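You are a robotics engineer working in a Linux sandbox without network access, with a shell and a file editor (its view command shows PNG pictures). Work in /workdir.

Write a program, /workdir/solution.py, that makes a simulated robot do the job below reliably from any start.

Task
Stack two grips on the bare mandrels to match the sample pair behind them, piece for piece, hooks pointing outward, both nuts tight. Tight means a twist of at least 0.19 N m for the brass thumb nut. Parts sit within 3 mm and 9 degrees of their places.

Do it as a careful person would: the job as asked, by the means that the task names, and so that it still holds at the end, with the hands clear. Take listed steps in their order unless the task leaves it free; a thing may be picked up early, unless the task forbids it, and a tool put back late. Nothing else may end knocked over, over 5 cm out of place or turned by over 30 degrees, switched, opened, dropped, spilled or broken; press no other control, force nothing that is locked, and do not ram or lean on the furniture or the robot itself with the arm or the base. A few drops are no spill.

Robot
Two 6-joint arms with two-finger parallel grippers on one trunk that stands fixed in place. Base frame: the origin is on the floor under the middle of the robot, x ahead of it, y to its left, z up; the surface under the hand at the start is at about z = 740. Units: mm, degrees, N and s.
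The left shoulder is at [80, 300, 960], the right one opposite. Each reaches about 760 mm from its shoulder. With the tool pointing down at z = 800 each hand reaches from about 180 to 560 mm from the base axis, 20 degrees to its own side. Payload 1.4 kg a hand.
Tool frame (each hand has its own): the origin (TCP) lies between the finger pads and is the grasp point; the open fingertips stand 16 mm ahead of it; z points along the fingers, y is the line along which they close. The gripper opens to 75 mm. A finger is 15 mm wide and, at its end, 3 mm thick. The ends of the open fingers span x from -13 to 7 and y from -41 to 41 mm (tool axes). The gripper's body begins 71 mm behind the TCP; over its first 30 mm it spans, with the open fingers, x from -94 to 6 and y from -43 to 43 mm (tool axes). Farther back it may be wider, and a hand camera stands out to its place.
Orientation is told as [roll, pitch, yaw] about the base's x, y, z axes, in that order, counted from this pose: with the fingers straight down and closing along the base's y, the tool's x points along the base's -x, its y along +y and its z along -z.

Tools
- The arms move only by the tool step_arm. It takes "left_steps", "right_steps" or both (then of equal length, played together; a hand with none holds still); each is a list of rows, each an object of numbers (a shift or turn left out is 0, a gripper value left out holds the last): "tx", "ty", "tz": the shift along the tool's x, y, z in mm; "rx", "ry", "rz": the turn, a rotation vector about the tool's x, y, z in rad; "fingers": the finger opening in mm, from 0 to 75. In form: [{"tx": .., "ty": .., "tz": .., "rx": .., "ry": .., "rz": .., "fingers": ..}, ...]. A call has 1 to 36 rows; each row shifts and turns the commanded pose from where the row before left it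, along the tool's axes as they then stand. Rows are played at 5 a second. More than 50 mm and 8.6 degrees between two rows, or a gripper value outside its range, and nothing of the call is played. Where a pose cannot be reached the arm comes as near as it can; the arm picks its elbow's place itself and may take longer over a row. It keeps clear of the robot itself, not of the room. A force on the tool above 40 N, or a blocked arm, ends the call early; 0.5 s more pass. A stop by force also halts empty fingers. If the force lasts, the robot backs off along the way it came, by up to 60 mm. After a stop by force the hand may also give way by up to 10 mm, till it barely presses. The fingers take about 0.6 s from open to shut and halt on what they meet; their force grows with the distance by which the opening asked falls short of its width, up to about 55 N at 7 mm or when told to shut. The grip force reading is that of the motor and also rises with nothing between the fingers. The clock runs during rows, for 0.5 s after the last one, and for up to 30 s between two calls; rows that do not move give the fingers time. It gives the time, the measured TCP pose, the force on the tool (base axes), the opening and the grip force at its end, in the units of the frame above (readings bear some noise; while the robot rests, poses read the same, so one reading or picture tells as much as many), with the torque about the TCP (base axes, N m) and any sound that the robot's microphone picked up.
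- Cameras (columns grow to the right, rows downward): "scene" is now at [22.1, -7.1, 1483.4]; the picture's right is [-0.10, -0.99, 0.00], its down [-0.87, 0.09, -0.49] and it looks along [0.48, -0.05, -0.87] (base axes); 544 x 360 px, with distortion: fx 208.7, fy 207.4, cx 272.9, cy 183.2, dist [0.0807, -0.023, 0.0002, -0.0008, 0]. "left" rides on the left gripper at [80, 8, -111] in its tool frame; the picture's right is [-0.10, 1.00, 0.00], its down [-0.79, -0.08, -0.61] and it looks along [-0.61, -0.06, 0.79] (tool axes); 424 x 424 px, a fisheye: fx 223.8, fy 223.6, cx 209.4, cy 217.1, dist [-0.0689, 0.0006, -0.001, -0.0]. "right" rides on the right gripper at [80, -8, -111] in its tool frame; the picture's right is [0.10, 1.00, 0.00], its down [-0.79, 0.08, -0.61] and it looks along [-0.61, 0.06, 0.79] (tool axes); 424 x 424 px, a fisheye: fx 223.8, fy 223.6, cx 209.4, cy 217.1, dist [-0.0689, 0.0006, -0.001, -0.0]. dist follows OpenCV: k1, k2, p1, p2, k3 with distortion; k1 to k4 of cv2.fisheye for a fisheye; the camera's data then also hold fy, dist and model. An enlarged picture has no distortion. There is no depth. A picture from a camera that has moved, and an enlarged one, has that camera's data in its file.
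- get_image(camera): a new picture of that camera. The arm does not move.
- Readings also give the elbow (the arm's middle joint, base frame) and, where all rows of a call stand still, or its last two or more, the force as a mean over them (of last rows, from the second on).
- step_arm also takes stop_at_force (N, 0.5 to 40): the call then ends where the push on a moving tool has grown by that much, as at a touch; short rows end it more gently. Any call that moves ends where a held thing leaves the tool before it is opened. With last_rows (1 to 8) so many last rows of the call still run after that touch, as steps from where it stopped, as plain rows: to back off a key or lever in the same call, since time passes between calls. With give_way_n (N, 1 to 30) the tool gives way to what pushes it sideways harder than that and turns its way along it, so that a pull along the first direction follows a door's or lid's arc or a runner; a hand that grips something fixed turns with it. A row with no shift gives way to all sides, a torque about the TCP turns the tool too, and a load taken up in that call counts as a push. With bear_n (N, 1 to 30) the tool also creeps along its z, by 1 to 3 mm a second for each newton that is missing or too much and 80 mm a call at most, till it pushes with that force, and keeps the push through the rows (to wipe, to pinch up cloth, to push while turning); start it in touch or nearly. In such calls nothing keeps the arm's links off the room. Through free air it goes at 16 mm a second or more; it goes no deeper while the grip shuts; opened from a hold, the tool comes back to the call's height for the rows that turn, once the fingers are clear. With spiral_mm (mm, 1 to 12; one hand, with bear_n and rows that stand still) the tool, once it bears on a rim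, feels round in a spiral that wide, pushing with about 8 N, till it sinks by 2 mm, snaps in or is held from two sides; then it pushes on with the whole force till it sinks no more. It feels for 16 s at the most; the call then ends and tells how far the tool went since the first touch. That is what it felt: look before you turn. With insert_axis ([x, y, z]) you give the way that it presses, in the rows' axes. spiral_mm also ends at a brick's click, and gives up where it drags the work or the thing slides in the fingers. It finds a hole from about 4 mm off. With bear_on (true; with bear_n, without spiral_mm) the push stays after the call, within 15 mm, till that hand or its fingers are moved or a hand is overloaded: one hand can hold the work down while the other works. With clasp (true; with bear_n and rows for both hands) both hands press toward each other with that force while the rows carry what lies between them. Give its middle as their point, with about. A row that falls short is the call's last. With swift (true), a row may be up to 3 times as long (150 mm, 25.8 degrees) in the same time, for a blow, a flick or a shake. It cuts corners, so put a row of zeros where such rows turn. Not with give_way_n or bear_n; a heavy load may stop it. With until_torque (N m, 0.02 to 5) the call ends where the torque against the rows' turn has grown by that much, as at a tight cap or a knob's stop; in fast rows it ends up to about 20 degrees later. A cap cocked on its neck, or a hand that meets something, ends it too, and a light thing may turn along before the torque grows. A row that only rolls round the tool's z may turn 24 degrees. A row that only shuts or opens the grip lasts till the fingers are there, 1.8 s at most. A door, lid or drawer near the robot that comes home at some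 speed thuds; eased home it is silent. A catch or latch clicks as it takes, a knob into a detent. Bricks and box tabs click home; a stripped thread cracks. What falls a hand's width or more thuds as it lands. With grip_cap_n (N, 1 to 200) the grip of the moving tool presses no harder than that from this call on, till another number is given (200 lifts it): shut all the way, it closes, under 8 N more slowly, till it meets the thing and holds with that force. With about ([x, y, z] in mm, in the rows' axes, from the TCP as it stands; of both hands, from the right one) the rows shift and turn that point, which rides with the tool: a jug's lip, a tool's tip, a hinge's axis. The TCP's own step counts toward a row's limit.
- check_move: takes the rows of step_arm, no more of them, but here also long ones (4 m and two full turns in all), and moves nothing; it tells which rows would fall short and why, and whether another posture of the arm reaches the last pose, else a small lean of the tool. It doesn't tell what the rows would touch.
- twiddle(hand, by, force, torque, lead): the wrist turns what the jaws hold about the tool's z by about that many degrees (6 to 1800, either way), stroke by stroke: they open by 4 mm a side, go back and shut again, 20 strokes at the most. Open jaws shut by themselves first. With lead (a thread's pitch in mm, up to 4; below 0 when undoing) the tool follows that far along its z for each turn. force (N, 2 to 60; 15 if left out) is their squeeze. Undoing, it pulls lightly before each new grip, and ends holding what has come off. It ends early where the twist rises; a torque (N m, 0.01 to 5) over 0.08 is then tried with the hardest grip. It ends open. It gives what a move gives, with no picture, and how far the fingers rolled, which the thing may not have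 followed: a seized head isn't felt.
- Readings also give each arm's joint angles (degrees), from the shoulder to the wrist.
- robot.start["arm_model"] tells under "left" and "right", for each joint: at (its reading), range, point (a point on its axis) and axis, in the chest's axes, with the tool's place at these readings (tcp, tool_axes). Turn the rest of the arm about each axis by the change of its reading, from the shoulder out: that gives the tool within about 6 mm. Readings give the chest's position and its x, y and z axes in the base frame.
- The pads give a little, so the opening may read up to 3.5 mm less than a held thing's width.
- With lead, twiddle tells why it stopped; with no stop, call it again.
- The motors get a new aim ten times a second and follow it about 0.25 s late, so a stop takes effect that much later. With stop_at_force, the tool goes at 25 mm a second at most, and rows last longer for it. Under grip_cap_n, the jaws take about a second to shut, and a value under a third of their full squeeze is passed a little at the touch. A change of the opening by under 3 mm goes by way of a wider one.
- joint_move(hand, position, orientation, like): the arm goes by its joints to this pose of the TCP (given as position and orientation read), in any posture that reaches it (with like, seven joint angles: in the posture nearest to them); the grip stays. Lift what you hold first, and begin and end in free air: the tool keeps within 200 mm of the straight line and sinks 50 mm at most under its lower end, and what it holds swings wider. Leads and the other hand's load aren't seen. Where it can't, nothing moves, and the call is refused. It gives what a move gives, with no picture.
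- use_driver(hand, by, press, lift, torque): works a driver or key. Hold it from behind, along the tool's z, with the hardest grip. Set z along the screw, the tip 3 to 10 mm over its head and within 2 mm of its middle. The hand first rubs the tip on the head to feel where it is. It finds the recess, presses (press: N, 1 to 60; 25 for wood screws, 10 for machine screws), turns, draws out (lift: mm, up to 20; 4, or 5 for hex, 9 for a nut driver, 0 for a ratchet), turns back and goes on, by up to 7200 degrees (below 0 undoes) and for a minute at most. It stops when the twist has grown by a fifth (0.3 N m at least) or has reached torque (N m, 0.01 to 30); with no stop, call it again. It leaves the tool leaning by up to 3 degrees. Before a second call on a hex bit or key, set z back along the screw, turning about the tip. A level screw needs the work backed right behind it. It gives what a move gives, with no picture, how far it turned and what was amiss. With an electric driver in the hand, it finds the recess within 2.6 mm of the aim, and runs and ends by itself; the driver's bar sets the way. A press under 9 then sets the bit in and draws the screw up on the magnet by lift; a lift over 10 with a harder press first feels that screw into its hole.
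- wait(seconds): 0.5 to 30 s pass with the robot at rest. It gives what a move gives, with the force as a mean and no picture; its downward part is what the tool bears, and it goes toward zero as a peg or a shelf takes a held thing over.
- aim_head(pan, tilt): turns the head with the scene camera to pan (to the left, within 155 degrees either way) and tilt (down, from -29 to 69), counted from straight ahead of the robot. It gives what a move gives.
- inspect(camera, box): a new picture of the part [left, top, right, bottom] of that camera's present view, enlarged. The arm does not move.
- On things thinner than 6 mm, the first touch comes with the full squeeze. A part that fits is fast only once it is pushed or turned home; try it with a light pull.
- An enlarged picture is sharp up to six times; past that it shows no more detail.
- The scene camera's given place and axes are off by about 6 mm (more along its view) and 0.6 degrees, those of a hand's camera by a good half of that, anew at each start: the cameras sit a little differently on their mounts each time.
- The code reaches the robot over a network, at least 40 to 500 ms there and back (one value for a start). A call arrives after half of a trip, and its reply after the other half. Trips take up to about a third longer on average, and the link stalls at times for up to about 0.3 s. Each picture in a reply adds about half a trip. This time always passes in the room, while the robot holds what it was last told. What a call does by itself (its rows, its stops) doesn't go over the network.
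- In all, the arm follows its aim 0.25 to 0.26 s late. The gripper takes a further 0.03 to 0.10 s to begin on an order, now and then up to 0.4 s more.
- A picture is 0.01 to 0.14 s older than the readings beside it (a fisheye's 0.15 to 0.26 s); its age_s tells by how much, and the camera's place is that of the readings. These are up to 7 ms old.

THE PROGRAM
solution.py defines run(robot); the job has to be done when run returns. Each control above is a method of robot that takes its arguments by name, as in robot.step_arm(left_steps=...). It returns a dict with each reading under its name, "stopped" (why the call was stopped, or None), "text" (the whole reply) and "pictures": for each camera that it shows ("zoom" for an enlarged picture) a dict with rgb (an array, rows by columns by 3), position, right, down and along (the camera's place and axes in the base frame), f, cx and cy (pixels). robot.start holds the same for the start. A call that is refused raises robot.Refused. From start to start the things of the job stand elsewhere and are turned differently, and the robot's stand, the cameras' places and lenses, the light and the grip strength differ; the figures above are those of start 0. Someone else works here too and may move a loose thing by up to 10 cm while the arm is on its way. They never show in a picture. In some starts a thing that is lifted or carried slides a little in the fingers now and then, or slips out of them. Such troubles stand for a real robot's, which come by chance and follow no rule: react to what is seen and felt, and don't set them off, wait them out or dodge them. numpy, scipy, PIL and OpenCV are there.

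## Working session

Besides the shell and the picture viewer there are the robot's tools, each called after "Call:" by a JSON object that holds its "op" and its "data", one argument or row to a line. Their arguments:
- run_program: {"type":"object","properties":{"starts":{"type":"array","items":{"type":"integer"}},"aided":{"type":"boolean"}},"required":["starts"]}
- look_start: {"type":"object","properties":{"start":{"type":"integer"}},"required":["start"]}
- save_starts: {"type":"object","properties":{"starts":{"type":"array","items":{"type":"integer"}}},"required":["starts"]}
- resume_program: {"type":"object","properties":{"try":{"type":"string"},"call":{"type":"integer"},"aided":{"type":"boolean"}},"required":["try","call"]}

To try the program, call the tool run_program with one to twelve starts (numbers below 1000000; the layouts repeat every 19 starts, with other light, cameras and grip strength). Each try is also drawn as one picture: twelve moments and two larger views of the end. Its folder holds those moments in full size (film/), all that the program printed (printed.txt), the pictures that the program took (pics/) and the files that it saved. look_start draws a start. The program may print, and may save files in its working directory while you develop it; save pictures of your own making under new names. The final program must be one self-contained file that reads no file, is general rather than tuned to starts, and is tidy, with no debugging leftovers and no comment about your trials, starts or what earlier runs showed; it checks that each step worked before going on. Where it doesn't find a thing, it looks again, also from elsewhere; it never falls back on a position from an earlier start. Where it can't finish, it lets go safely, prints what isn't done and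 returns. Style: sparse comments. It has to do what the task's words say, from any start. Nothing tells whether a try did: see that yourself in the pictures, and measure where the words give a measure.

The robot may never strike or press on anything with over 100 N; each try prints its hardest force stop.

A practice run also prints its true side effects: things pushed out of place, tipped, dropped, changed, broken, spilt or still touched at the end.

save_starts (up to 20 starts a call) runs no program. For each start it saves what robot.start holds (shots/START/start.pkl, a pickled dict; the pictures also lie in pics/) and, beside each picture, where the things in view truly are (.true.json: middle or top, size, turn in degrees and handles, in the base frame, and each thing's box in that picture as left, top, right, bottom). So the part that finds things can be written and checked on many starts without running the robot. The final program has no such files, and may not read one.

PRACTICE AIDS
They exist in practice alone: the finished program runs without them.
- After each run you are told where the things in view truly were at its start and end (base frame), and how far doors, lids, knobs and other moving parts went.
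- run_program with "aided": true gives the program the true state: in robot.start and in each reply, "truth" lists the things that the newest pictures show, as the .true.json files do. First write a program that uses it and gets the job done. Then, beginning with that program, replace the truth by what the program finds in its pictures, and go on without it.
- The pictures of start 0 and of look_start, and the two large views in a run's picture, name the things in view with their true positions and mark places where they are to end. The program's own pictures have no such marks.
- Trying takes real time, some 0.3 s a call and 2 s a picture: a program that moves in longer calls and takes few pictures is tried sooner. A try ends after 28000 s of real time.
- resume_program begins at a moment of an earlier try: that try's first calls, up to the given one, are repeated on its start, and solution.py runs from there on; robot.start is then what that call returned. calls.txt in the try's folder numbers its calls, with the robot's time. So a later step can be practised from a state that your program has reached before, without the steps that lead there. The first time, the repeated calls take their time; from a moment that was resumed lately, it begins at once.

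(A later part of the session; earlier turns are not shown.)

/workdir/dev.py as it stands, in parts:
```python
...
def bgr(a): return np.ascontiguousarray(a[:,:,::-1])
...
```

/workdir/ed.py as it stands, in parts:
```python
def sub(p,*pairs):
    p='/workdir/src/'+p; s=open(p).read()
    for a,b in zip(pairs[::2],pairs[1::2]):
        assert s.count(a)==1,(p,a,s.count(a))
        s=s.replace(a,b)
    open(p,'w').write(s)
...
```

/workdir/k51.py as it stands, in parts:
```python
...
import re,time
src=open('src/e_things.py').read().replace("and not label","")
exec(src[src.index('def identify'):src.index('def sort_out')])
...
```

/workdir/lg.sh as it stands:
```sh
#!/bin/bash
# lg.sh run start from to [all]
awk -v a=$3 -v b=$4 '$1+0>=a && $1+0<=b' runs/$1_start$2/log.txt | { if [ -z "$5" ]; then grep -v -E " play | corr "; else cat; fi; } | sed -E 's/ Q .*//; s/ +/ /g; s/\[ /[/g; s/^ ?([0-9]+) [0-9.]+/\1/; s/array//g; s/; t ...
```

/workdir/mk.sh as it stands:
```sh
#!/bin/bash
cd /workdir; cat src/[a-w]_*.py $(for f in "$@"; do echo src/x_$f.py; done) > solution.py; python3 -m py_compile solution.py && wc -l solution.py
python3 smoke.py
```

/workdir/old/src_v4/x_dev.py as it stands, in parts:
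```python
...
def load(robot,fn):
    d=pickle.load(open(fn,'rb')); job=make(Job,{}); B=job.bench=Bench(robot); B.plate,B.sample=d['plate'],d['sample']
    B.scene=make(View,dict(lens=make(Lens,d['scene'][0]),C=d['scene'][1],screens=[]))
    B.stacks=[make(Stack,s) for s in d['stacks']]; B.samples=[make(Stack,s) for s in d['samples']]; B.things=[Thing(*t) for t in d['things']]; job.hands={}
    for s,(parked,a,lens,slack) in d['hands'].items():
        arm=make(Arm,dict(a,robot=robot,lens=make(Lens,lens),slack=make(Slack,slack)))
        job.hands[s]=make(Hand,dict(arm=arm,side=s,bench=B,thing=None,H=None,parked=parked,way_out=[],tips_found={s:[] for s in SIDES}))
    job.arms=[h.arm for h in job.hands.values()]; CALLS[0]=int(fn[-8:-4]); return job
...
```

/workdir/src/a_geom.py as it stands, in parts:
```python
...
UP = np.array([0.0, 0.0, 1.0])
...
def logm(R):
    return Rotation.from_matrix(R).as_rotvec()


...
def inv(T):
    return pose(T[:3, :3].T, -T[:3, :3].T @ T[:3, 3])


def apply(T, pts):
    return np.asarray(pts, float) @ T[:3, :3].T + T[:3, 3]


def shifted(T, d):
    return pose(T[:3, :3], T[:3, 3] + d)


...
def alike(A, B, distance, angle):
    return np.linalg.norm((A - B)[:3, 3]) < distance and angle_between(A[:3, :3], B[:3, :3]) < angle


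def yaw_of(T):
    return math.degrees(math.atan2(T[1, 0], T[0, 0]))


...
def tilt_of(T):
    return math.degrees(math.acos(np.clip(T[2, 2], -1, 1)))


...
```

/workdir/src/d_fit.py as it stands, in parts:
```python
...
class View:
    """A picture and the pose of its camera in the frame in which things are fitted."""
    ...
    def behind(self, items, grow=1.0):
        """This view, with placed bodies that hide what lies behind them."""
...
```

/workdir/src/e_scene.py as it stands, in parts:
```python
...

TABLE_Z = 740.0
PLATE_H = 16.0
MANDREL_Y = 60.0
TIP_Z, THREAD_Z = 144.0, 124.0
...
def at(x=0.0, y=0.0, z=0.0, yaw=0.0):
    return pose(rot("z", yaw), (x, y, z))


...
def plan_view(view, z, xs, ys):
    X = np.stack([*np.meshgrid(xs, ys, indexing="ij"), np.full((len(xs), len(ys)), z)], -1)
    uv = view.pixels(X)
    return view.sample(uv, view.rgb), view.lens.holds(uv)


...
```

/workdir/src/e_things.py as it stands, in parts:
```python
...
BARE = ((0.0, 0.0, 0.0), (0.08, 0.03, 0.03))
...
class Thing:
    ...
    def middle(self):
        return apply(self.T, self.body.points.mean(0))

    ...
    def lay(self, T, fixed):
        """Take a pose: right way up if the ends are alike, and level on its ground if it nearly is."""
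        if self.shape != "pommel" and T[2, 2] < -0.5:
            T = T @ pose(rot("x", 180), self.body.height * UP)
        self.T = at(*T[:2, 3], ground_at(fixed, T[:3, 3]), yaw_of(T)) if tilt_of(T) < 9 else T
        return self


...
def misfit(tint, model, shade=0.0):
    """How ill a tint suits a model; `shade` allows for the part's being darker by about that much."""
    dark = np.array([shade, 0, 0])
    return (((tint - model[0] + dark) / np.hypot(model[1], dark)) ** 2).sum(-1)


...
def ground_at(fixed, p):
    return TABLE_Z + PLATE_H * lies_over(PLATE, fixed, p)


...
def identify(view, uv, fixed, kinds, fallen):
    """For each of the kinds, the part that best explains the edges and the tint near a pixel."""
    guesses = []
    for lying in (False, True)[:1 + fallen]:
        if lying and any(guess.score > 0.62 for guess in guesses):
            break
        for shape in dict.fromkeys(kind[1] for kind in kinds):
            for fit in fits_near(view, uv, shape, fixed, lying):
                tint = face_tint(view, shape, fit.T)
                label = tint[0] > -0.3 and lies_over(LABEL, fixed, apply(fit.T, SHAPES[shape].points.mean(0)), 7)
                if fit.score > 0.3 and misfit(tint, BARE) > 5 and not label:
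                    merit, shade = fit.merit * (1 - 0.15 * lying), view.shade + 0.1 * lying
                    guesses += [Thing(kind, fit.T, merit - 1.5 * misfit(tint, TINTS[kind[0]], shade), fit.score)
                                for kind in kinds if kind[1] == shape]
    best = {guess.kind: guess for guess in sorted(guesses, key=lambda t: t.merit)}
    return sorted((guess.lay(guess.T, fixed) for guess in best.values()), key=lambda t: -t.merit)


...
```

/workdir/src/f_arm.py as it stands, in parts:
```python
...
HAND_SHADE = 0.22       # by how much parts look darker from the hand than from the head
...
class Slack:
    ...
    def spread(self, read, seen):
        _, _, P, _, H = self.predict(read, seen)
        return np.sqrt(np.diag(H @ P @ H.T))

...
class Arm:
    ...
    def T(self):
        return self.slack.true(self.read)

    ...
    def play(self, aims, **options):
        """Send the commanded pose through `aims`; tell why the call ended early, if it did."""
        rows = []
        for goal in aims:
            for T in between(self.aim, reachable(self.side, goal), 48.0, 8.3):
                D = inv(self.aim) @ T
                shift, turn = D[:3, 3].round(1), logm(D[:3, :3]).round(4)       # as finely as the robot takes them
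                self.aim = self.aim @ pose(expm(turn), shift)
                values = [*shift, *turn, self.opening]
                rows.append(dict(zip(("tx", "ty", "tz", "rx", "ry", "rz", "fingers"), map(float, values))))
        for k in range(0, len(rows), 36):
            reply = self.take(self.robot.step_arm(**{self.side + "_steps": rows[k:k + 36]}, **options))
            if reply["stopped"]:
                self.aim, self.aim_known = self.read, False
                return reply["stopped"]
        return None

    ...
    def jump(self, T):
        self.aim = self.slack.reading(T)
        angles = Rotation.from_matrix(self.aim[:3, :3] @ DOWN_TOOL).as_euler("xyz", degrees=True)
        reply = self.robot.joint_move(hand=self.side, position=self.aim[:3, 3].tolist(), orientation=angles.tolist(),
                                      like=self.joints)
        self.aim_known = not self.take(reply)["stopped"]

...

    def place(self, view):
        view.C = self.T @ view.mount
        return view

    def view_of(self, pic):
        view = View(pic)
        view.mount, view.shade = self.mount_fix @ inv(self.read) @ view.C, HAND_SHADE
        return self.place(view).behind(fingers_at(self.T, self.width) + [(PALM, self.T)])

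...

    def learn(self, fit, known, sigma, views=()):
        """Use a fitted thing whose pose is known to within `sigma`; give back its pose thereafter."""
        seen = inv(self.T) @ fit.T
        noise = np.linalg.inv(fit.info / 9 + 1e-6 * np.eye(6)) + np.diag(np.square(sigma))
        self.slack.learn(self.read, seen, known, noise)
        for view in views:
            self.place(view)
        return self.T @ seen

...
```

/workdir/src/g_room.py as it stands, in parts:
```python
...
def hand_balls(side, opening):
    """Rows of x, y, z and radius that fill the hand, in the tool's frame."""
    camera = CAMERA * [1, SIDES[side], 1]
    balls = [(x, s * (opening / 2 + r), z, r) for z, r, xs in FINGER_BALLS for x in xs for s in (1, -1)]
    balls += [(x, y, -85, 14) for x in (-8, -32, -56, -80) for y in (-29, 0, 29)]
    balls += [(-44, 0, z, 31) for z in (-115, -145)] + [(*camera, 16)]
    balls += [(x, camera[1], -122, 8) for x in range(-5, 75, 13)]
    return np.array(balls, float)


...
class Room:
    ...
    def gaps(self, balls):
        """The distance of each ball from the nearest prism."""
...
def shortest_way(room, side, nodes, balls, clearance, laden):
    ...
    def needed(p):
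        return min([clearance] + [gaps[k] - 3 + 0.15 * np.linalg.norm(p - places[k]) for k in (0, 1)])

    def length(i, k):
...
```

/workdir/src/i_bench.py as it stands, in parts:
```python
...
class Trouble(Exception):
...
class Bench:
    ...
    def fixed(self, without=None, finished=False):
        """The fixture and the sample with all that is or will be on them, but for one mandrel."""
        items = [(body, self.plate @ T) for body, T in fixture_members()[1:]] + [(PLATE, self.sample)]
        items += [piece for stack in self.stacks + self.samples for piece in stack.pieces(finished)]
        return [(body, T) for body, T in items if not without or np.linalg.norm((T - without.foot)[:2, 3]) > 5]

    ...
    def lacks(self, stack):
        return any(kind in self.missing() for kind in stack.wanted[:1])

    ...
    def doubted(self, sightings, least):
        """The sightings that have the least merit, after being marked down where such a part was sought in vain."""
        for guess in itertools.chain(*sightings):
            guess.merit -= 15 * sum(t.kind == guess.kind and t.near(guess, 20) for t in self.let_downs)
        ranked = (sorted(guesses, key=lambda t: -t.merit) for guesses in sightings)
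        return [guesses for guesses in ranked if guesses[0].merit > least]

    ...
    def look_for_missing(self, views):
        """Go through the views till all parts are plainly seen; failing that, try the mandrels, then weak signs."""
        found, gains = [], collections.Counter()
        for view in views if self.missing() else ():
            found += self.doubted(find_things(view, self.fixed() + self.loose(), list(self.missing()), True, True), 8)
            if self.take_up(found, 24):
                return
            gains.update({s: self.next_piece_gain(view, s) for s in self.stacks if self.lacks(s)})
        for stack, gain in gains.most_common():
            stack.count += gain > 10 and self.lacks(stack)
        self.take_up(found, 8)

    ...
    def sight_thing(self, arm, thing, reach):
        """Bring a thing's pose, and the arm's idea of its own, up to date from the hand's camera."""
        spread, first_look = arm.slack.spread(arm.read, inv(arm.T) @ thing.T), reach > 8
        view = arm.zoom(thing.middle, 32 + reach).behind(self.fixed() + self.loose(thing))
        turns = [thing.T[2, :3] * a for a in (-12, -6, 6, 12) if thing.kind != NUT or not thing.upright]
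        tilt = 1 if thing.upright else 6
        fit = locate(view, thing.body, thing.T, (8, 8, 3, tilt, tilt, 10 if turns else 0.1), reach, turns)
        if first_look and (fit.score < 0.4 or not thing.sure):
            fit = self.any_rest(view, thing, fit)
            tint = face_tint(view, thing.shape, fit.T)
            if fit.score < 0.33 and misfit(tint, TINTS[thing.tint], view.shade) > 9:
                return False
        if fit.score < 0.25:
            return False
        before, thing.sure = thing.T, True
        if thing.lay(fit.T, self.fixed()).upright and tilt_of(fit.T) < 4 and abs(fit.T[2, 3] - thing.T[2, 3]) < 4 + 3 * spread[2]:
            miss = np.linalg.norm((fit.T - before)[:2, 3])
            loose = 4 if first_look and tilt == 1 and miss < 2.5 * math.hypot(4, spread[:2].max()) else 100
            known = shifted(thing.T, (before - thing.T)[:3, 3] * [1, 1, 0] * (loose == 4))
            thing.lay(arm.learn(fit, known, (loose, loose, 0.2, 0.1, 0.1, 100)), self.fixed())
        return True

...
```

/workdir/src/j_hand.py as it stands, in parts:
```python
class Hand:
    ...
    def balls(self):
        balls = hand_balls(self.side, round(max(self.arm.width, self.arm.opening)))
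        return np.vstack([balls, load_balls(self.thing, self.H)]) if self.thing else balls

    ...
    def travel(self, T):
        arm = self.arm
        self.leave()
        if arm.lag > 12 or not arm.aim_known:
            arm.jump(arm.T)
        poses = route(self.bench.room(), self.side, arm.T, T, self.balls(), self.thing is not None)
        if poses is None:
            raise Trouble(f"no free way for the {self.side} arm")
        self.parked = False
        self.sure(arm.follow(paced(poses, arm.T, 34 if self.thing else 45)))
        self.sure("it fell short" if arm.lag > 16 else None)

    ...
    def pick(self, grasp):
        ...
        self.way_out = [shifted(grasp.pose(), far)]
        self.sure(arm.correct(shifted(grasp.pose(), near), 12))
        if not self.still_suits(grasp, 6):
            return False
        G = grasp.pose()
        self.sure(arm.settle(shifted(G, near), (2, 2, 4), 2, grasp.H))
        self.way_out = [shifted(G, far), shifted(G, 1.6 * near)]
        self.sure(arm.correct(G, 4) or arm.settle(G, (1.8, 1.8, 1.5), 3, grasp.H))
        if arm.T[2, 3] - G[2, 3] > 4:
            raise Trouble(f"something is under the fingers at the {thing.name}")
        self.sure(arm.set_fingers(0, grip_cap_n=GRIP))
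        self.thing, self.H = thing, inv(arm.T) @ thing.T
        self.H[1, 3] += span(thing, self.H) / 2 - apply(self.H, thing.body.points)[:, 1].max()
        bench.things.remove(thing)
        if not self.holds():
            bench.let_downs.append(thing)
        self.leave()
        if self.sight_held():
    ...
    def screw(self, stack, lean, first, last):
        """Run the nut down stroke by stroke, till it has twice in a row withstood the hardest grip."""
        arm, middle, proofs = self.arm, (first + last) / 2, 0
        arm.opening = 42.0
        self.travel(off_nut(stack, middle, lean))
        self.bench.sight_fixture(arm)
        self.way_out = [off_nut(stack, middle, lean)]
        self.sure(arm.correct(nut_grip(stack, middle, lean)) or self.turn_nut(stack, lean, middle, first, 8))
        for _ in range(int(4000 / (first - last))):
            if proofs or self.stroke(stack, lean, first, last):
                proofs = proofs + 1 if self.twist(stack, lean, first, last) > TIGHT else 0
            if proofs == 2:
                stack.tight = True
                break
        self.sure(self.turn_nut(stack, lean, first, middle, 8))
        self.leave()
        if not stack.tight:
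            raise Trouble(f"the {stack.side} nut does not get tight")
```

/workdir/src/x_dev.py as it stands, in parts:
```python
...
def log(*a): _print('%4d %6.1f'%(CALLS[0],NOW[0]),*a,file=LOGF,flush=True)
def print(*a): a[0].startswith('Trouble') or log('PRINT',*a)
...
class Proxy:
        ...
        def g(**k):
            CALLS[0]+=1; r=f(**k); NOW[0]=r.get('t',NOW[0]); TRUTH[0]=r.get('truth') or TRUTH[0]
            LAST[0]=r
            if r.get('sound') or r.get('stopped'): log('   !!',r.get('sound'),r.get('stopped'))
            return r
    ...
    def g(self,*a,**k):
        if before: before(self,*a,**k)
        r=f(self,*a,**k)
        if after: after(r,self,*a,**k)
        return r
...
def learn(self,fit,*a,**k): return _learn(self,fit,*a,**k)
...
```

```bash
cd /workdir && ls shots | tr '\n' ' '; cat > k52.py <<'E'
from dev import *
ims=[]
for s in sorted(glob.glob('shots/*/start.pkl'))[:19:2]:
    d=pickle.load(open(s,'rb')); v=View(d['pictures']['scene'])
    xs,ys=np.arange(1200,0,-5.),np.arange(1000,-1000,-5.)
    im,ok=plan_view(v,740,xs,ys); im=bgr((im*ok[...,None]).astype(np.uint8))
    for y in (-600,0,600): im[:,int((1000-y)/5)]=(0,0,255)
    for x in (200,800): im[int((1200-x)/5)]=(0,0,255)
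    ims.append(im)
cv2.imwrite('v/m.png',np.vstack([np.hstack(ims[i:i+3]) for i in (0,3,6)]))
E
python3 k52.py; grep -h " see " runs/03[012]_start*/log.txt | awk '{for(i=1;i<=NF;i++) if($i=="True"||$i=="False"){ if($(i+1)<0.37) print; break}}' | sed -E 's/ +/ /g' | cut -c1-110
```

```text
0 1 10 11 12 13 14 15 16 17 18 2 3 4 5 6 7 8 9  106 234.8 see pale pommel False 0.31 off [ 0.6 2.4 3.6 -0.3 0.6 0.8] -> [0. 0. 0.] d0025
 105 249.2 see pale short block True 0.36 off [-1.5 0.2 -2. 0.1 0.2 0.2] -> [-1.2 0.2 0.2] d0026
 108 229.2 see pale short block True 0.35 off [ 0.9 2.2 1. 0.1 0.6 -1.8] -> [ 1.2 2.2 -1.8] d0026
 136 279.7 see pale pommel True 0.35 off [ 1.3 1.5 -1.7 0. 0.4 -1.1] -> [ 1.4 1.4 -1.1] d0032
 158 315.9 see red ring False 0.10 off [-14. -13.4 1.5 0. -0.1 -1.6] -> [0. 0. 0.] d0037
 239 481.1 see pale pommel True 0.34 off [ 1.8 -0.1 0.7 -0. 0.3 1. ] -> [ 1.7 -0.1 1. ] d0080
 263 523.0 see brass nut False 0.07 off [ 1. 2.9 -0.1 0. 0.1 -0. ] -> [0. 0. 0.] d0090
 31 98.4 see steel ferrule False 0.08 off [12.5 18.4 0.9 -0. 0.1 1.7] -> [0. 0. 0.] d0007
 566 1366.5 see pale short block False 0.19 tilt 77 off [-6.1 1.7 -8.4 -0.3 2.2 0.6] -> [0. 0. 0.] d0188
 858 2099.3 see pale short block True 0.27 tilt 91 off [-2.2 0.8 19.3 0.9 13.2 0.1] -> [-2.2 0.8 0.1] d0249
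 864 2134.1 see pale short block False 0.08 tilt 89 off [-13. 3.2 19.9 -2.3 -7.4 0.8] -> [0. 0. 0.] d0250
 916 2340.5 see pale short block True 0.26 tilt 93 off [-0.1 -1.1 -1.3 -0.5 0.4 0. ] -> [-0.1 -1.1 0. ] d0300
 262 530.4 see pale pommel True 0.35 tilt 0 off [ 1.2 -0.9 1.6 -0.1 -0.3 -0.7] -> [ 1.3 -0.6 -0.7] d0086
 773 1585.9 see dark pommel True 0.32 ANY (0.16) tilt 90 off [ -0.1 -44.2 4.5 -89.5 1.9 2. ] -> [ -0.1 -44.2 2
 796 1647.8 see dark pommel True 0.33 ANY (0.15) tilt 89 off [ -0.2 -43.2 19.5 -95.2 -4.3 -5.2] -> [ -0.2 -43.
 816 1707.2 see dark pommel False 0.06 tilt 90 off [ 2.8 -19.7 16.1 8. -0.1 -4.3] -> [0. 0. 0.] d0223
 218 691.5 see dark long block False 0.08 tilt 0 off [-21.5 -4.8 10. 0. -0.1 -0.1] -> [0. 0. 0.] d0083
 944 2286.0 see pale pommel True 0.34 tilt 0 off [-2.2 -0.4 -0.9 -0.3 -0.2 0.6] -> [-2.1 -0.4 0.6] d0278
 31 92.2 see brass ferrule False 0.03 tilt 0 off [-0.1 -5. 0.1 0. -0. 0.1] -> [0. 0. 0.] d0007
1021 2132.7 see black ring False 0.22 tilt 51 off [ 1.1 -3.9 -3.3 2.2 -2.9 0.1] -> [0. 0. 0.] d0268
1104 2342.7 see pale short block False 0.18 tilt 96 off [ 15.7 7.9 -12.9 -0.8 4.5 0.2] -> [0. 0. 0.] d0298
1438 2847.3 see pale pommel True 0.36 tilt 1 off [-0.4 0.1 -1.1 -0.1 -0.6 0.4] -> [-0.4 -0. 0.4] d0409
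1456 2884.8 see pale pommel True 0.35 tilt 1 off [3.2 1. 0.5 0.3 0.6 0. ] -> [3.2 1. 0. ] d0413
1570 3029.2 see pale pommel True 0.35 tilt 0 off [ 4. 0.9 0.8 0.1 -0.4 -0.9] -> [ 4. 0.9 -0.9] d0450
1614 3141.5 see pale pommel True 0.33 tilt 0 off [ 0.4 0.4 -1.2 -0.1 -0.1 1.9] -> [0.4 0.4 1.9] d0457
 201 542.4 see white ring False 0.09 tilt 0 off [16.5 1.8 -1.8 -0. 0.1 0.1] -> [0. 0. 0.] d0051
 383 845.5 see pale pommel True 0.34 tilt 0 off [-1.2 -0.5 -1.3 0. 0.4 1. ] -> [-1.1 -0.4 1. ] d0137
 653 1438.7 see white ring True 0.36 tilt 0 off [-19.6 5.8 8.6 -0.1 -0.1 2.3] -> [-19.6 5.8 2.3] d0187
 657 1453.0 see white ring False 0.09 tilt 30 off [ 0.1 -0.4 -0.3 -0.2 -0. 0.1] -> [0. 0. 0.] d0189
```

View /workdir/v/m.png

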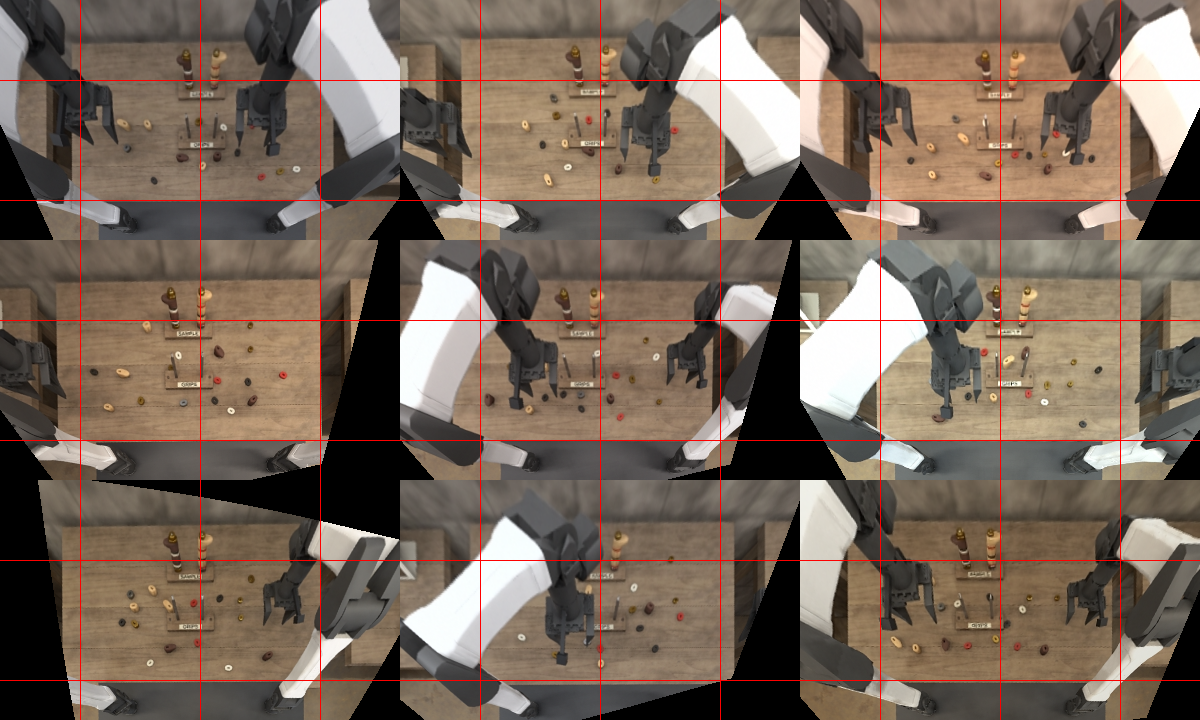

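```bash
cd /workdir && cp -r src old/src_v5 && cat > /tmp/e1.py <<'E'
import sys; sys.path.insert(0,'/workdir')
from ed import *
sub('src/f_arm.py',"logm(D[:3, :3]).round(4)","logm(D[:3, :3]).round(3)")
sub('src/f_arm.py','''        """Use a fitted thing whose pose is known to within `sigma`; give back its pose thereafter."""
        seen = inv(self.T) @ fit.T
        noise = np.linalg.inv(fit.info / 9 + 1e-6 * np.eye(6)) + np.diag(np.square(sigma))
        self.slack.learn(self.read, seen, known, noise)
        for view in views:
            self.place(view)
''','''        """Use a fitted thing whose pose is known to within `sigma`, in base axes; give back its pose thereafter."""
        seen, axes = inv(self.T) @ fit.T, np.kron(np.eye(2), known[:3, :3])
        noise = np.linalg.inv(fit.info / 9 + 1e-6 * np.eye(6)) + axes.T @ np.diag(np.square(sigma)) @ axes
        self.slack.learn(self.read, seen, known, noise)
''',"def learn(self, fit, known, sigma, views=()):","def learn(self, fit, known, sigma):",
'''    def place(self, view):
        view.C = self.T @ view.mount
        return view

    def view_of(self, pic):
        view = View(pic)
        view.mount, view.shade = self.mount_fix @ inv(self.read) @ view.C, HAND_SHADE
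        return self.place(view).behind(''','''    def view_of(self, pic):
        view = View(pic)
        view.C, view.shade = self.T @ self.mount_fix @ inv(self.read) @ view.C, HAND_SHADE
        return view.behind(''')
sub('src/g_room.py',"    balls += [(-44, 0, z, 31)","    balls += [(-89, y, -67, 7) for y in range(-36, 37, 9)]\n    balls += [(-44, 0, z, 31)")
sub('src/g_room.py','''        return min([clearance] + [gaps[k] - 3 + 0.15 * np.linalg.norm(p - places[k]) for k in (0, 1)])
''','''        ends = [(gaps[k] - 3, np.linalg.norm(p - places[k])) for k in (0, 1)]
        return min([clearance] + [max(gap + 0.15 * way, min(gap + 0.6 * way, 4)) for gap, way in ends])
''')
sub('src/j_hand.py',"round(max(self.arm.width, self.arm.opening)))","round(self.arm.width if self.thing else self.arm.opening))",
"        if arm.lag > 12 or not arm.aim_known:\n            arm.jump(arm.T)","        if self.parked or arm.lag > 12 or not arm.aim_known:\n            arm.jump(arm.T)",
'''        if arm.T[2, 3] - G[2, 3] > 4:
            raise Trouble(f"something is under the fingers at the {thing.name}")''','''        if not alike(arm.T @ grasp.H, thing.T, 4.5, 8):
            raise Trouble(f"something is in the hand's way at the {thing.name}")''',
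"till it has twice in a row withstood","till it has three times in a row withstood","if proofs == 2:","if proofs == 3:")
sub('src/e_things.py','''        """Take a pose: right way up if the ends are alike, and level on its ground if it nearly is."""''',
'''        """Take a pose: right way up if the ends are alike, on its ground, and level if it nearly is."""''',
'''        self.T = at(*T[:2, 3], ground_at(fixed, T[:3, 3]), yaw_of(T)) if tilt_of(T) < 9 else T
''','''        if tilt_of(T) < 9:
            self.T = at(*T[:2, 3], ground_at(fixed, T[:3, 3]), yaw_of(T))
        else:
            foot = min(apply(T, self.body.points), key=lambda p: p[2])
            ground = ground_at(fixed, foot) if foot[2] > TABLE_Z + PLATE_H / 2 else TABLE_Z
            self.T = shifted(T, np.clip(ground - foot[2], -6, 12) * UP)
''',
'''                if fit.score > 0.3 and misfit(tint, BARE) > 5 and not label:
                    merit, shade = fit.merit * (1 - 0.15 * lying), view.shade + 0.1 * lying
''','''                if fit.score > 0.3 and misfit(tint, BARE) > 5:
                    merit, shade = fit.merit * (1 - 0.15 * lying) - 21 * label, view.shade + 0.1 * lying
''')
sub('src/i_bench.py','''        return [guesses for guesses in ranked if guesses[0].merit > least]''',
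'''        return [g for g in ranked if g[0].merit > least and abs(g[0].middle[1] - self.plate[1, 3]) < BENCH_HALF]''',
'''spread, first_look = arm.slack.spread(arm.read, inv(arm.T) @ thing.T), reach > 8''','''spread, first_look = arm.slack.spread(arm.read, inv(arm.T) @ at(*thing.middle)), reach > 8''',
"        if fit.score < 0.25:\n            return False\n        before","        if fit.score < 0.29:\n            return False\n        before",
'''        if thing.lay(fit.T, self.fixed()).upright and tilt_of(fit.T) < 4 and abs(fit.T[2, 3] - thing.T[2, 3]) < 4 + 3 * spread[2]:
''','''        if alike(fit.T, thing.lay(fit.T, self.fixed()).T, 4 + 3 * spread[2], 4):
''',
'''            thing.lay(arm.learn(fit, known, (loose, loose, 0.2, 0.1, 0.1, 100)), self.fixed())''',
'''            level = (0.2, 0.1, 0.1) if thing.upright else (1, 100, 100)
            thing.lay(arm.learn(fit, known, (loose, loose, *level, 100)), self.fixed())''',
"stack.count += gain > 10 and self.lacks(stack)","stack.count += int(gain > 10 and self.lacks(stack))")
sub('src/e_scene.py',"TABLE_Z = 740.0\n","TABLE_Z = 740.0\nBENCH_HALF = 630.0\n")
E
python3 /tmp/e1.py; grep -n "\.mount\b\|\.place(" src/[a-w]_*.py src/x_dev.py
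python3 - <<'E'
import glob,re,numpy as np
E=[]
for f in sorted(glob.glob('/workdir/runs/03[012]_start*/log.txt')):
    last=None;on=False
    for l in open(f):
        if 'PICK' in l: on=True
        if ' corr ' in l: last=l
        if on and ' held ' in l:
            v=np.array(re.findall(r'-?\d+\.?\d*',last.split('corr')[1]),float); E.append((np.linalg.norm(v),f[14:26],last.strip())); on=False
E.sort(reverse=True); print(len(E)); [print(e[1:]) for e in E[:10]]
E
```

```text
src/f_arm.py:192:        view.C = self.T @ view.mount
src/f_arm.py:197:        view.mount, view.shade = self.mount_fix @ inv(self.read) @ view.C, HAND_SHADE
src/f_arm.py:198:        return self.place(view).behind(fingers_at(self.T, self.width) + [(PALM, self.T)])
src/f_arm.py:216:            self.place(view)
310
('032_start54/', '905 2029.0       corr [4.  0.3 2. ]')
('032_start52/', '728 1786.8       corr [-2.   0.2  2.8]')
('032_start50/', '346  789.8       corr [0.7 0.7 3.2]')
('032_start52/', '967 2334.1       corr [-2.1 -2.3 -0.8]')
('032_start53/', '397  880.4       corr [ 1.7 -0.2  2.7]')
('032_start53/', '1363 2736.8       corr [-2.7  1.6  0.4]')
('032_start53/', '846 1785.0       corr [-1.6 -0.3 -2.7]')
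('032_start52/', '804 1951.2       corr [-1.2 -2.5  1.5]')
('032_start52/', '773 1888.4       corr [0.9 0.9 2.8]')
('032_start51/', '98  212.0       corr [-2.5  0.8 -1.1]')Traceback (most recent call last):
  File "/tmp/e1.py", line 3, in <module>
    sub('src/f_arm.py',"logm(D[:3, :3]).round(4)","logm(D[:3, :3]).round(3)")
    ~~~^^^^^^^^^^^^^^^^^^^^^^^^^^^^^^^^^^^^^^^^^^^^^^^^^^^^^^^^^^^^^^^^^^^^^^
  File "/workdir/ed.py", line 2, in sub
    p='/workdir/src/'+p; s=open(p).read()
                           ~~~~^^^
FileNotFoundError: [Errno 2] No such file or directory: '/workdir/src/src/f_arm.py'
```

```bash
cd /workdir && W=150 ./lg.sh 032 53 1000 1135 | grep -v -E "fixture|aside|caught|sunk|piece \(|take up False" | head -48; echo ....;  W=150 ./lg.sh 032 53 1711 1815 | grep -v -E "fixture|piece \(|take up False" | head -48
```

```text
1002 threaded True
1002 STEP real 2477 [9, 3]
1003 PICK left black ring [429.9 45.4] 85 TUMBLE ((0, 0, -1), 0, 40, 0) 10 way (([0., 0., 12.]), ([0. , 0. , 43.6]))
1005 see black ring True 0.53 tilt 35 off [2.4 -4.3 1.2 -12.5 -0.1 -2.3] -> [2.4 -4.3 -2.3] d0264
1005 STEP real 2489 [9, 3]
1006 DRAG right black ring [437.3 50.3 779.2] [376.6 15.3 779.2]
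1008 see black ring True 0.53 tilt 38 off [-2. 2. 0.2 -3.1 -0. 0.7] -> [-2. 2. 0.7] d0265
1014 STEP real 2522 [9, 3]
1015 PICK left black ring [371. 10.7] 84 TUMBLE ((0, 0, -1), 0, 30, 0) 10 way (([0., 0., 12.]), ([0. , 0. , 48.3]))
1017 see black ring True 0.60 ANY (0.14) tilt 46 off [11.4 23.8 17.8 29.1 99. -105.2] -> [11.4 23.8 -105.2] d0266
1017 STEP real 2536 [9, 3]
1017 PICK left black ring [342.6 25.1] -63 TUMBLE ((0, 0, -1), 180, 10, 0) 10 way (([0., 0., 12.]), ([0. , 0. , 50.7]))
1019 see black ring True 0.59 tilt 55 off [0.9 1. 1.9 -7. 4.9 0.1] -> [0.9 1. 0.1] d0267
1021 see black ring False 0.22 tilt 51 off [1.1 -3.9 -3.3 2.2 -2.9 0.1] -> [0. 0. 0.] d0268
1021 TROUBLE the black ring is not where it was
1022 let go None
1031 SURVEY 4 missing [('pale', 'short block')] [('red ring', 242, -445, 54), ('black ring', 418, 42, 47)] TRUTH [('pale grip block', 213, -264, 755, 
1033 take up True 24 [('pale short block', 207, -248, 28, 'tilt 94'), ('pale short block', 483, 68, 21, 'tilt 79')]
1033 STEP real 2625 [9, 3]
1033 PICK left black ring [418.2 42.3] 83 (270, 25, 3.0, 0) 10 way (([-5.6, 0.6, 12. ]), ([-15.2, 1.7, 32.8]))
1035 see black ring True 0.61 tilt 1 off [1.6 -2.5 -0.6 1. -0.1 0.9] -> [1.5 -2.4 0.9] d0276
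1037 see black ring True 0.58 tilt 1 off [0.3 0. 0. 0.6 -0.4 0.2] -> [0.3 0. 0.2] d0277
1041 held 0.68 moved [-0.4 -0. 0.1 0.5 -0. -0.1] d0278
1041 PUT black ring
1043 held 0.72 moved [0.1 -0.1 0.4 0.1 -0. -0. ] d0279
1045 let go [350. -37.4 739.9]
1047 put at [350. -37.4] tilt 0 True
1047 STEP real 2658 [9, 3]
1048 PICK right black ring [350. -37.4] 30 (0, 30, 3.0, 0) 10 way (([0., 0., 12.]), ([0. , 0. , 32.9]))
1050 see black ring True 0.60 tilt 1 off [2.4 1.4 -1.2 -0.2 0.8 -0.8] -> [2.2 1.3 -0.8] d0280
1052 see black ring True 0.53 tilt 0 off [0.6 -0.6 -0.9 -0.1 0.5 0.2] -> [0.4 -0.6 0.2] d0281
1059 held 0.67 moved [-0.2 0.1 0. 0. 0.6 0.3] d0282
1059 THREAD black ring right
1061 held 0.69 moved [-0.2 -0.6 0. -0.1 -0.2 0.1] d0283
1064 held 0.72 moved [1.6 0.6 0.7 -0.1 0. 0.2] d0286
1072 MISS [-2.1 -2.7]
1074 held 0.69 moved [-0.3 -0.1 -1.2 0.2 -0.2 -0.1] d0289
1082 MISS [-0.9 -3. ]
1084 held 0.69 moved [-0.2 -0.5 -0.2 0. -0.1 0.1] d0292
1089 let go [491.1 -95.8 807.4]
1092 threaded True
1092 STEP real 2730 [9, 4]
1092 PICK right pale short block [204. -262.1] 167 TUMBLE ((0, 0, -1), 180, -40, -5) 5 way (([2.3, 9.8, 12. ]), ([10.3, 43.4, 53.1]))
1094 see pale short block True 0.44 ANY (0.41) tilt 97 off [-1.9 4.9 -7.6 3.1 3.5 -0.3] -> [-1.9 4.9 -0.3] d0296
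1094 STEP real 2738 [9, 4]
1095 DRAG left pale short block [210.7 -252.3 787.8] [245.7 -191.7 787.8]
1098 see pale short block True 0.52 tilt 96 off [0.5 -1.9 0.7 -0.5 0.2 -5.4] -> [0.5 -1.9 -5.4] d0297
1102 STEP real 2847 [9, 4]
....
1711 threaded True
1711 STEP real 3919 [9, 7]
1711 PICK right brass nut [695.7 -330.9] -0 (0, 40, 3.5, 0) 10 way (([0., 0., 12.]), ([0. , 0. , 37.1]))
1713 see brass nut True 0.61 tilt 0 off [-2.5 -3.2 3.4 -0. 0.2 -0. ] -> [-2.8 -2.7 -0. ] d0487
1715 see brass nut True 0.59 tilt 0 off [-1.2 -0. 1.8 -0. 0. 0. ] -> [-1.2 0.1 -0. ] d0488
1721 held 0.77 moved [4.4 0.3 0.5 0.3 -0.8 0. ] d0489
1721 THREAD brass nut right
1724 held 0.67 moved [0.1 -0.6 -0.6 -0.2 0.2 -0. ] d0490
1725 aside [-1.8 -0.5]
1727 held 0.79 moved [-0.1 -0.4 -0.4 -0. -0.1 0. ] d0493
1730 MISS [-4.2 -1.2]
1730 aside [-1.8 -0.5]
1732 held 0.72 moved [-1. 0. 0.6 -1.1 9.7 -0.2] d0496
1733 caught False [-0.8 -4. 2.8]
1733 threaded False
1733 PUT brass nut
1736 held 0.75 moved [0.5 0.5 0.1 0.2 -0. 0. ] d0499
1738 let go [317. 125.1 741.5]
1740 put at [317. 125.1] tilt 0 True
1740 STEP real 3973 [9, 7]
1740 PICK right brass nut [317. 125.1] 60 (0, 25, 3.5, 0) 10 way (([0., 0., 12.]), ([0. , 0. , 36.3]))
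1742 see brass nut True 0.59 tilt 0 off [-2.3 0.6 2.5 0.1 0. 0. ] -> [-2.3 0.4 0. ] d0500
1744 see brass nut True 0.53 tilt 0 off [-0.4 -1.5 2.2 0.1 -0.1 0. ] -> [-0.4 -1.6 0. ] d0501
1748 held 0.69 moved [0.9 0.1 0.5 -0.5 -0.2 -0. ] d0502
1748 THREAD brass nut right
1750 held 0.72 moved [0.1 -0.4 -0.1 -0.1 0. -0. ] d0503
1751 aside [-1.8 -0.5]
1753 held 0.71 moved [-0. 0.1 -0.2 0.1 0.1 -0. ] d0506
1761 MISS [-0.4 -0.6]
1761 aside [-2. -0.5]
1763 held 0.70 moved [0.2 -0.5 0.5 -0. -0. -0. ] d0509
1769 MISS [-3.7 -0.4]
1769 aside [-1.8 -0.5]
1771 held 0.69 moved [-0.2 -0.6 -1.5 0. 0.2 -0. ] d0512
1776 MISS [-2.5 -1.3]
1776 aside [-1.8 0. ]
1778 held 0.72 moved [-0.3 0.7 1.4 -0. 0.2 -0. ] d0515
1782 MISS [-2.2 1. ]
1782 aside [-1.5 -0.5]
1784 held 0.70 moved [0.3 0.5 0.3 -0. 0.6 -0. ] d0518
1788 MISS [-1.8 -0.8]
1788 aside [-1. -2.]
1790 held 0.73 moved [0.2 -0.3 -0.9 0. 0.1 -0. ] d0521
1796 MISS [-1. -1.7]
1796 aside [-0.8 0.8]
1798 held 0.71 moved [-0.1 0.2 0.3 0.1 -0. 0. ] d0524
1801 MISS [-1.5 0.6]
1801 aside [0.2 0.8]
```

```bash
cd /workdir && sed -i "s#sub('src/#sub('#" /tmp/e1.py && python3 /tmp/e1.py && grep -n "\.mount\b\|\.place(" src/[a-w]_*.py src/x_dev.py; ./mk.sh run dev go slip; cat fake.py | head -40
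```

```text
2326 solution.py
undefined: set()
unknown attrs: set()
smoke ok
   0    0.0 /tmp/smoke

from dev import *
import time
SEQ={'left':[('brass','ferrule'),('black','ring'),('white','ring'),('dark','long block'),('white','ring'),('black','ring'),('dark','pommel'),('brass','ring'),NUT],
'right':[('steel','ferrule'),('red','ring'),('pale','short block'),('black','ring'),('pale','short block'),('red','ring'),('pale','pommel'),NUT]}
ROWS=[0]; LINES=[]; STICK[:]=0
def make(cls,d): o=cls.__new__(cls); o.__dict__.update(d); return o
def play(s,aims,**k):
    if not aims: return
    ROWS[0]+=len(aims)+4; s.aim=s.read=aims[-1]
    s.width=s.opening if s.opening else span(s.hand.thing,s.hand.H) if s.hand.thing else 28
Arm.play=play
Slack.true=lambda s,T:T; Slack.reading=lambda s,T,r=0:T
Bench.sight_thing=lambda *a,**k:True; Bench.sight_fixture=lambda *a,**k:True; Hand.sight_held=lambda s:setattr(s.arm,'width',span(s.thing,s.H)) or 1
Bench.next_piece_gain=lambda *a:10; Arm.zoom=lambda *a:None
def screw(h,st,*a): LINES.append('   screw %s %s'%(h.side,a)); st.tight=True
Hand.screw=screw
_drag=Hand.drag
def drag(h,t,a,b,k): LINES.append('DRAG %s %s %s %s tilt %d m %.0f'%(h.side,t.name,a[:3,3],b[:3,3],180-tilt_of(a),h.arm.margin(a))); _drag(h,t,a,b,k)
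Hand.drag=drag
_pick=Hand.pick
def pick(h,g): LINES.append('%s %s (%d,%d) %s p%d c%.1f'%(h.side[0],g.thing.name,*g.thing.T[:2,3],(g.style,'TUMBLE %.0f'%tilt_of(g.thing.T)) if type(g) is Tumble else g.style,g.play,g.weigh(h.bench.room(g.thing)))); return _pick(h,g)
Hand.pick=pick
_sw=shortest_way
def shortest_way(room,side,nodes,balls,c,l):
    if c<24: LINES.append('   route retry %d'%c)
    return _sw(room,side,nodes,balls,c,l)
def build(F,S,things):
    job=make(Job,{}); B=job.bench=Bench(None); B.plate,B.sample=F,S; B.things=things
    B.stacks=[Stack(F,s,SEQ[s]) for s in SIDES]; B.samples=[Stack(S,s,SEQ[s],len(SEQ[s])) for s in SIDES]; job.hands={}
    for s in SIDES:
        arm=make(Arm,dict(side=s,slack=Slack(s),read=park_pose(s),aim=park_pose(s),opening=75,width=75,failures=[],aim_known=True))
        job.hands[s]=arm.hand=make(Hand,dict(arm=arm,side=s,bench=B,thing=None,H=None,parked=True,way_out=[],tips_found={s:[] for s in SIDES}))
    job.arms=[h.arm for h in job.hands.values()]; return job
def tumble(job,n):
    rng=np.random.default_rng(n)
    for t in job.bench.things if 'f' in sys.argv[1] else []:
        if rng.random()<(.1 if t.shape=='ring' else .6):
            D=FALLEN[t.shape]; t.lay(at(*t.T[:2,3],TABLE_Z,rng.uniform(0,360))@resting(t.body,D[rng.integers(len(D))]),[])
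_put=Hand.put
def put(h,*a):
```

```bash
cd /workdir && export OMP_NUM_THREADS=1 && (timeout 560 python3 fake.py f 19 20 21 2>&1 | tail -8 | cut -c1-200) ; ./mk.sh run dev go
```

```text
    ~~~~~~~~~~~^^^
  File "/workdir/src/j_hand.py", line 33, in travel
    arm.jump(arm.T)
    ~~~~~~~~^^^^^^^
  File "/workdir/src/f_arm.py", line 183, in jump
    reply = self.robot.joint_move(hand=self.side, position=self.aim[:3, 3].tolist(), orientation=angles.tolist(),
            ^^^^^^^^^^
AttributeError: 'Arm' object has no attribute 'robot'
2313 solution.py
undefined: set()
unknown attrs: set()
smoke ok
   0    0.0 /tmp/smoke
```

```bash
cd /workdir && export OMP_NUM_THREADS=1 && sed -i 's/^Arm.play=play$/Arm.play=play; Arm.jump=lambda s,T:None/' fake.py && (timeout 500 python3 fake.py f 19 20 21 > v/o0.txt 2>&1 & timeout 500 python3 fake.py n 0 1 2 3 4 5 6 7 8 9 > v/o1.txt 2>&1; wait); tail -n 14 v/o0.txt v/o1.txt | cut -c1-200
```

```text
==> v/o0.txt <==
19 [9, 8] picks 30 retries 0 sim 1030 s cpu 50 
20 [9, 8] picks 30 retries 0 sim 961 s cpu 71 
21 [9, 8] picks 30 retries 0 sim 953 s cpu 70 

==> v/o1.txt <==
Traceback (most recent call last):
  File "/workdir/fake.py", line 45, in <module>
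    F,S,th=pickle.load(open('v/lay%d.pkl'%n,'rb')); job=build(F,S,[Thing(k,T) for k,T in th]); tumble(job,n); ROWS[0]=0; LINES.clear(); t0=time.time(); err=''
                       ~~~~^^^^^^^^^^^^^^^^^^^^^^
FileNotFoundError: [Errno 2] No such file or directory: 'v/lay0.pkl'
```

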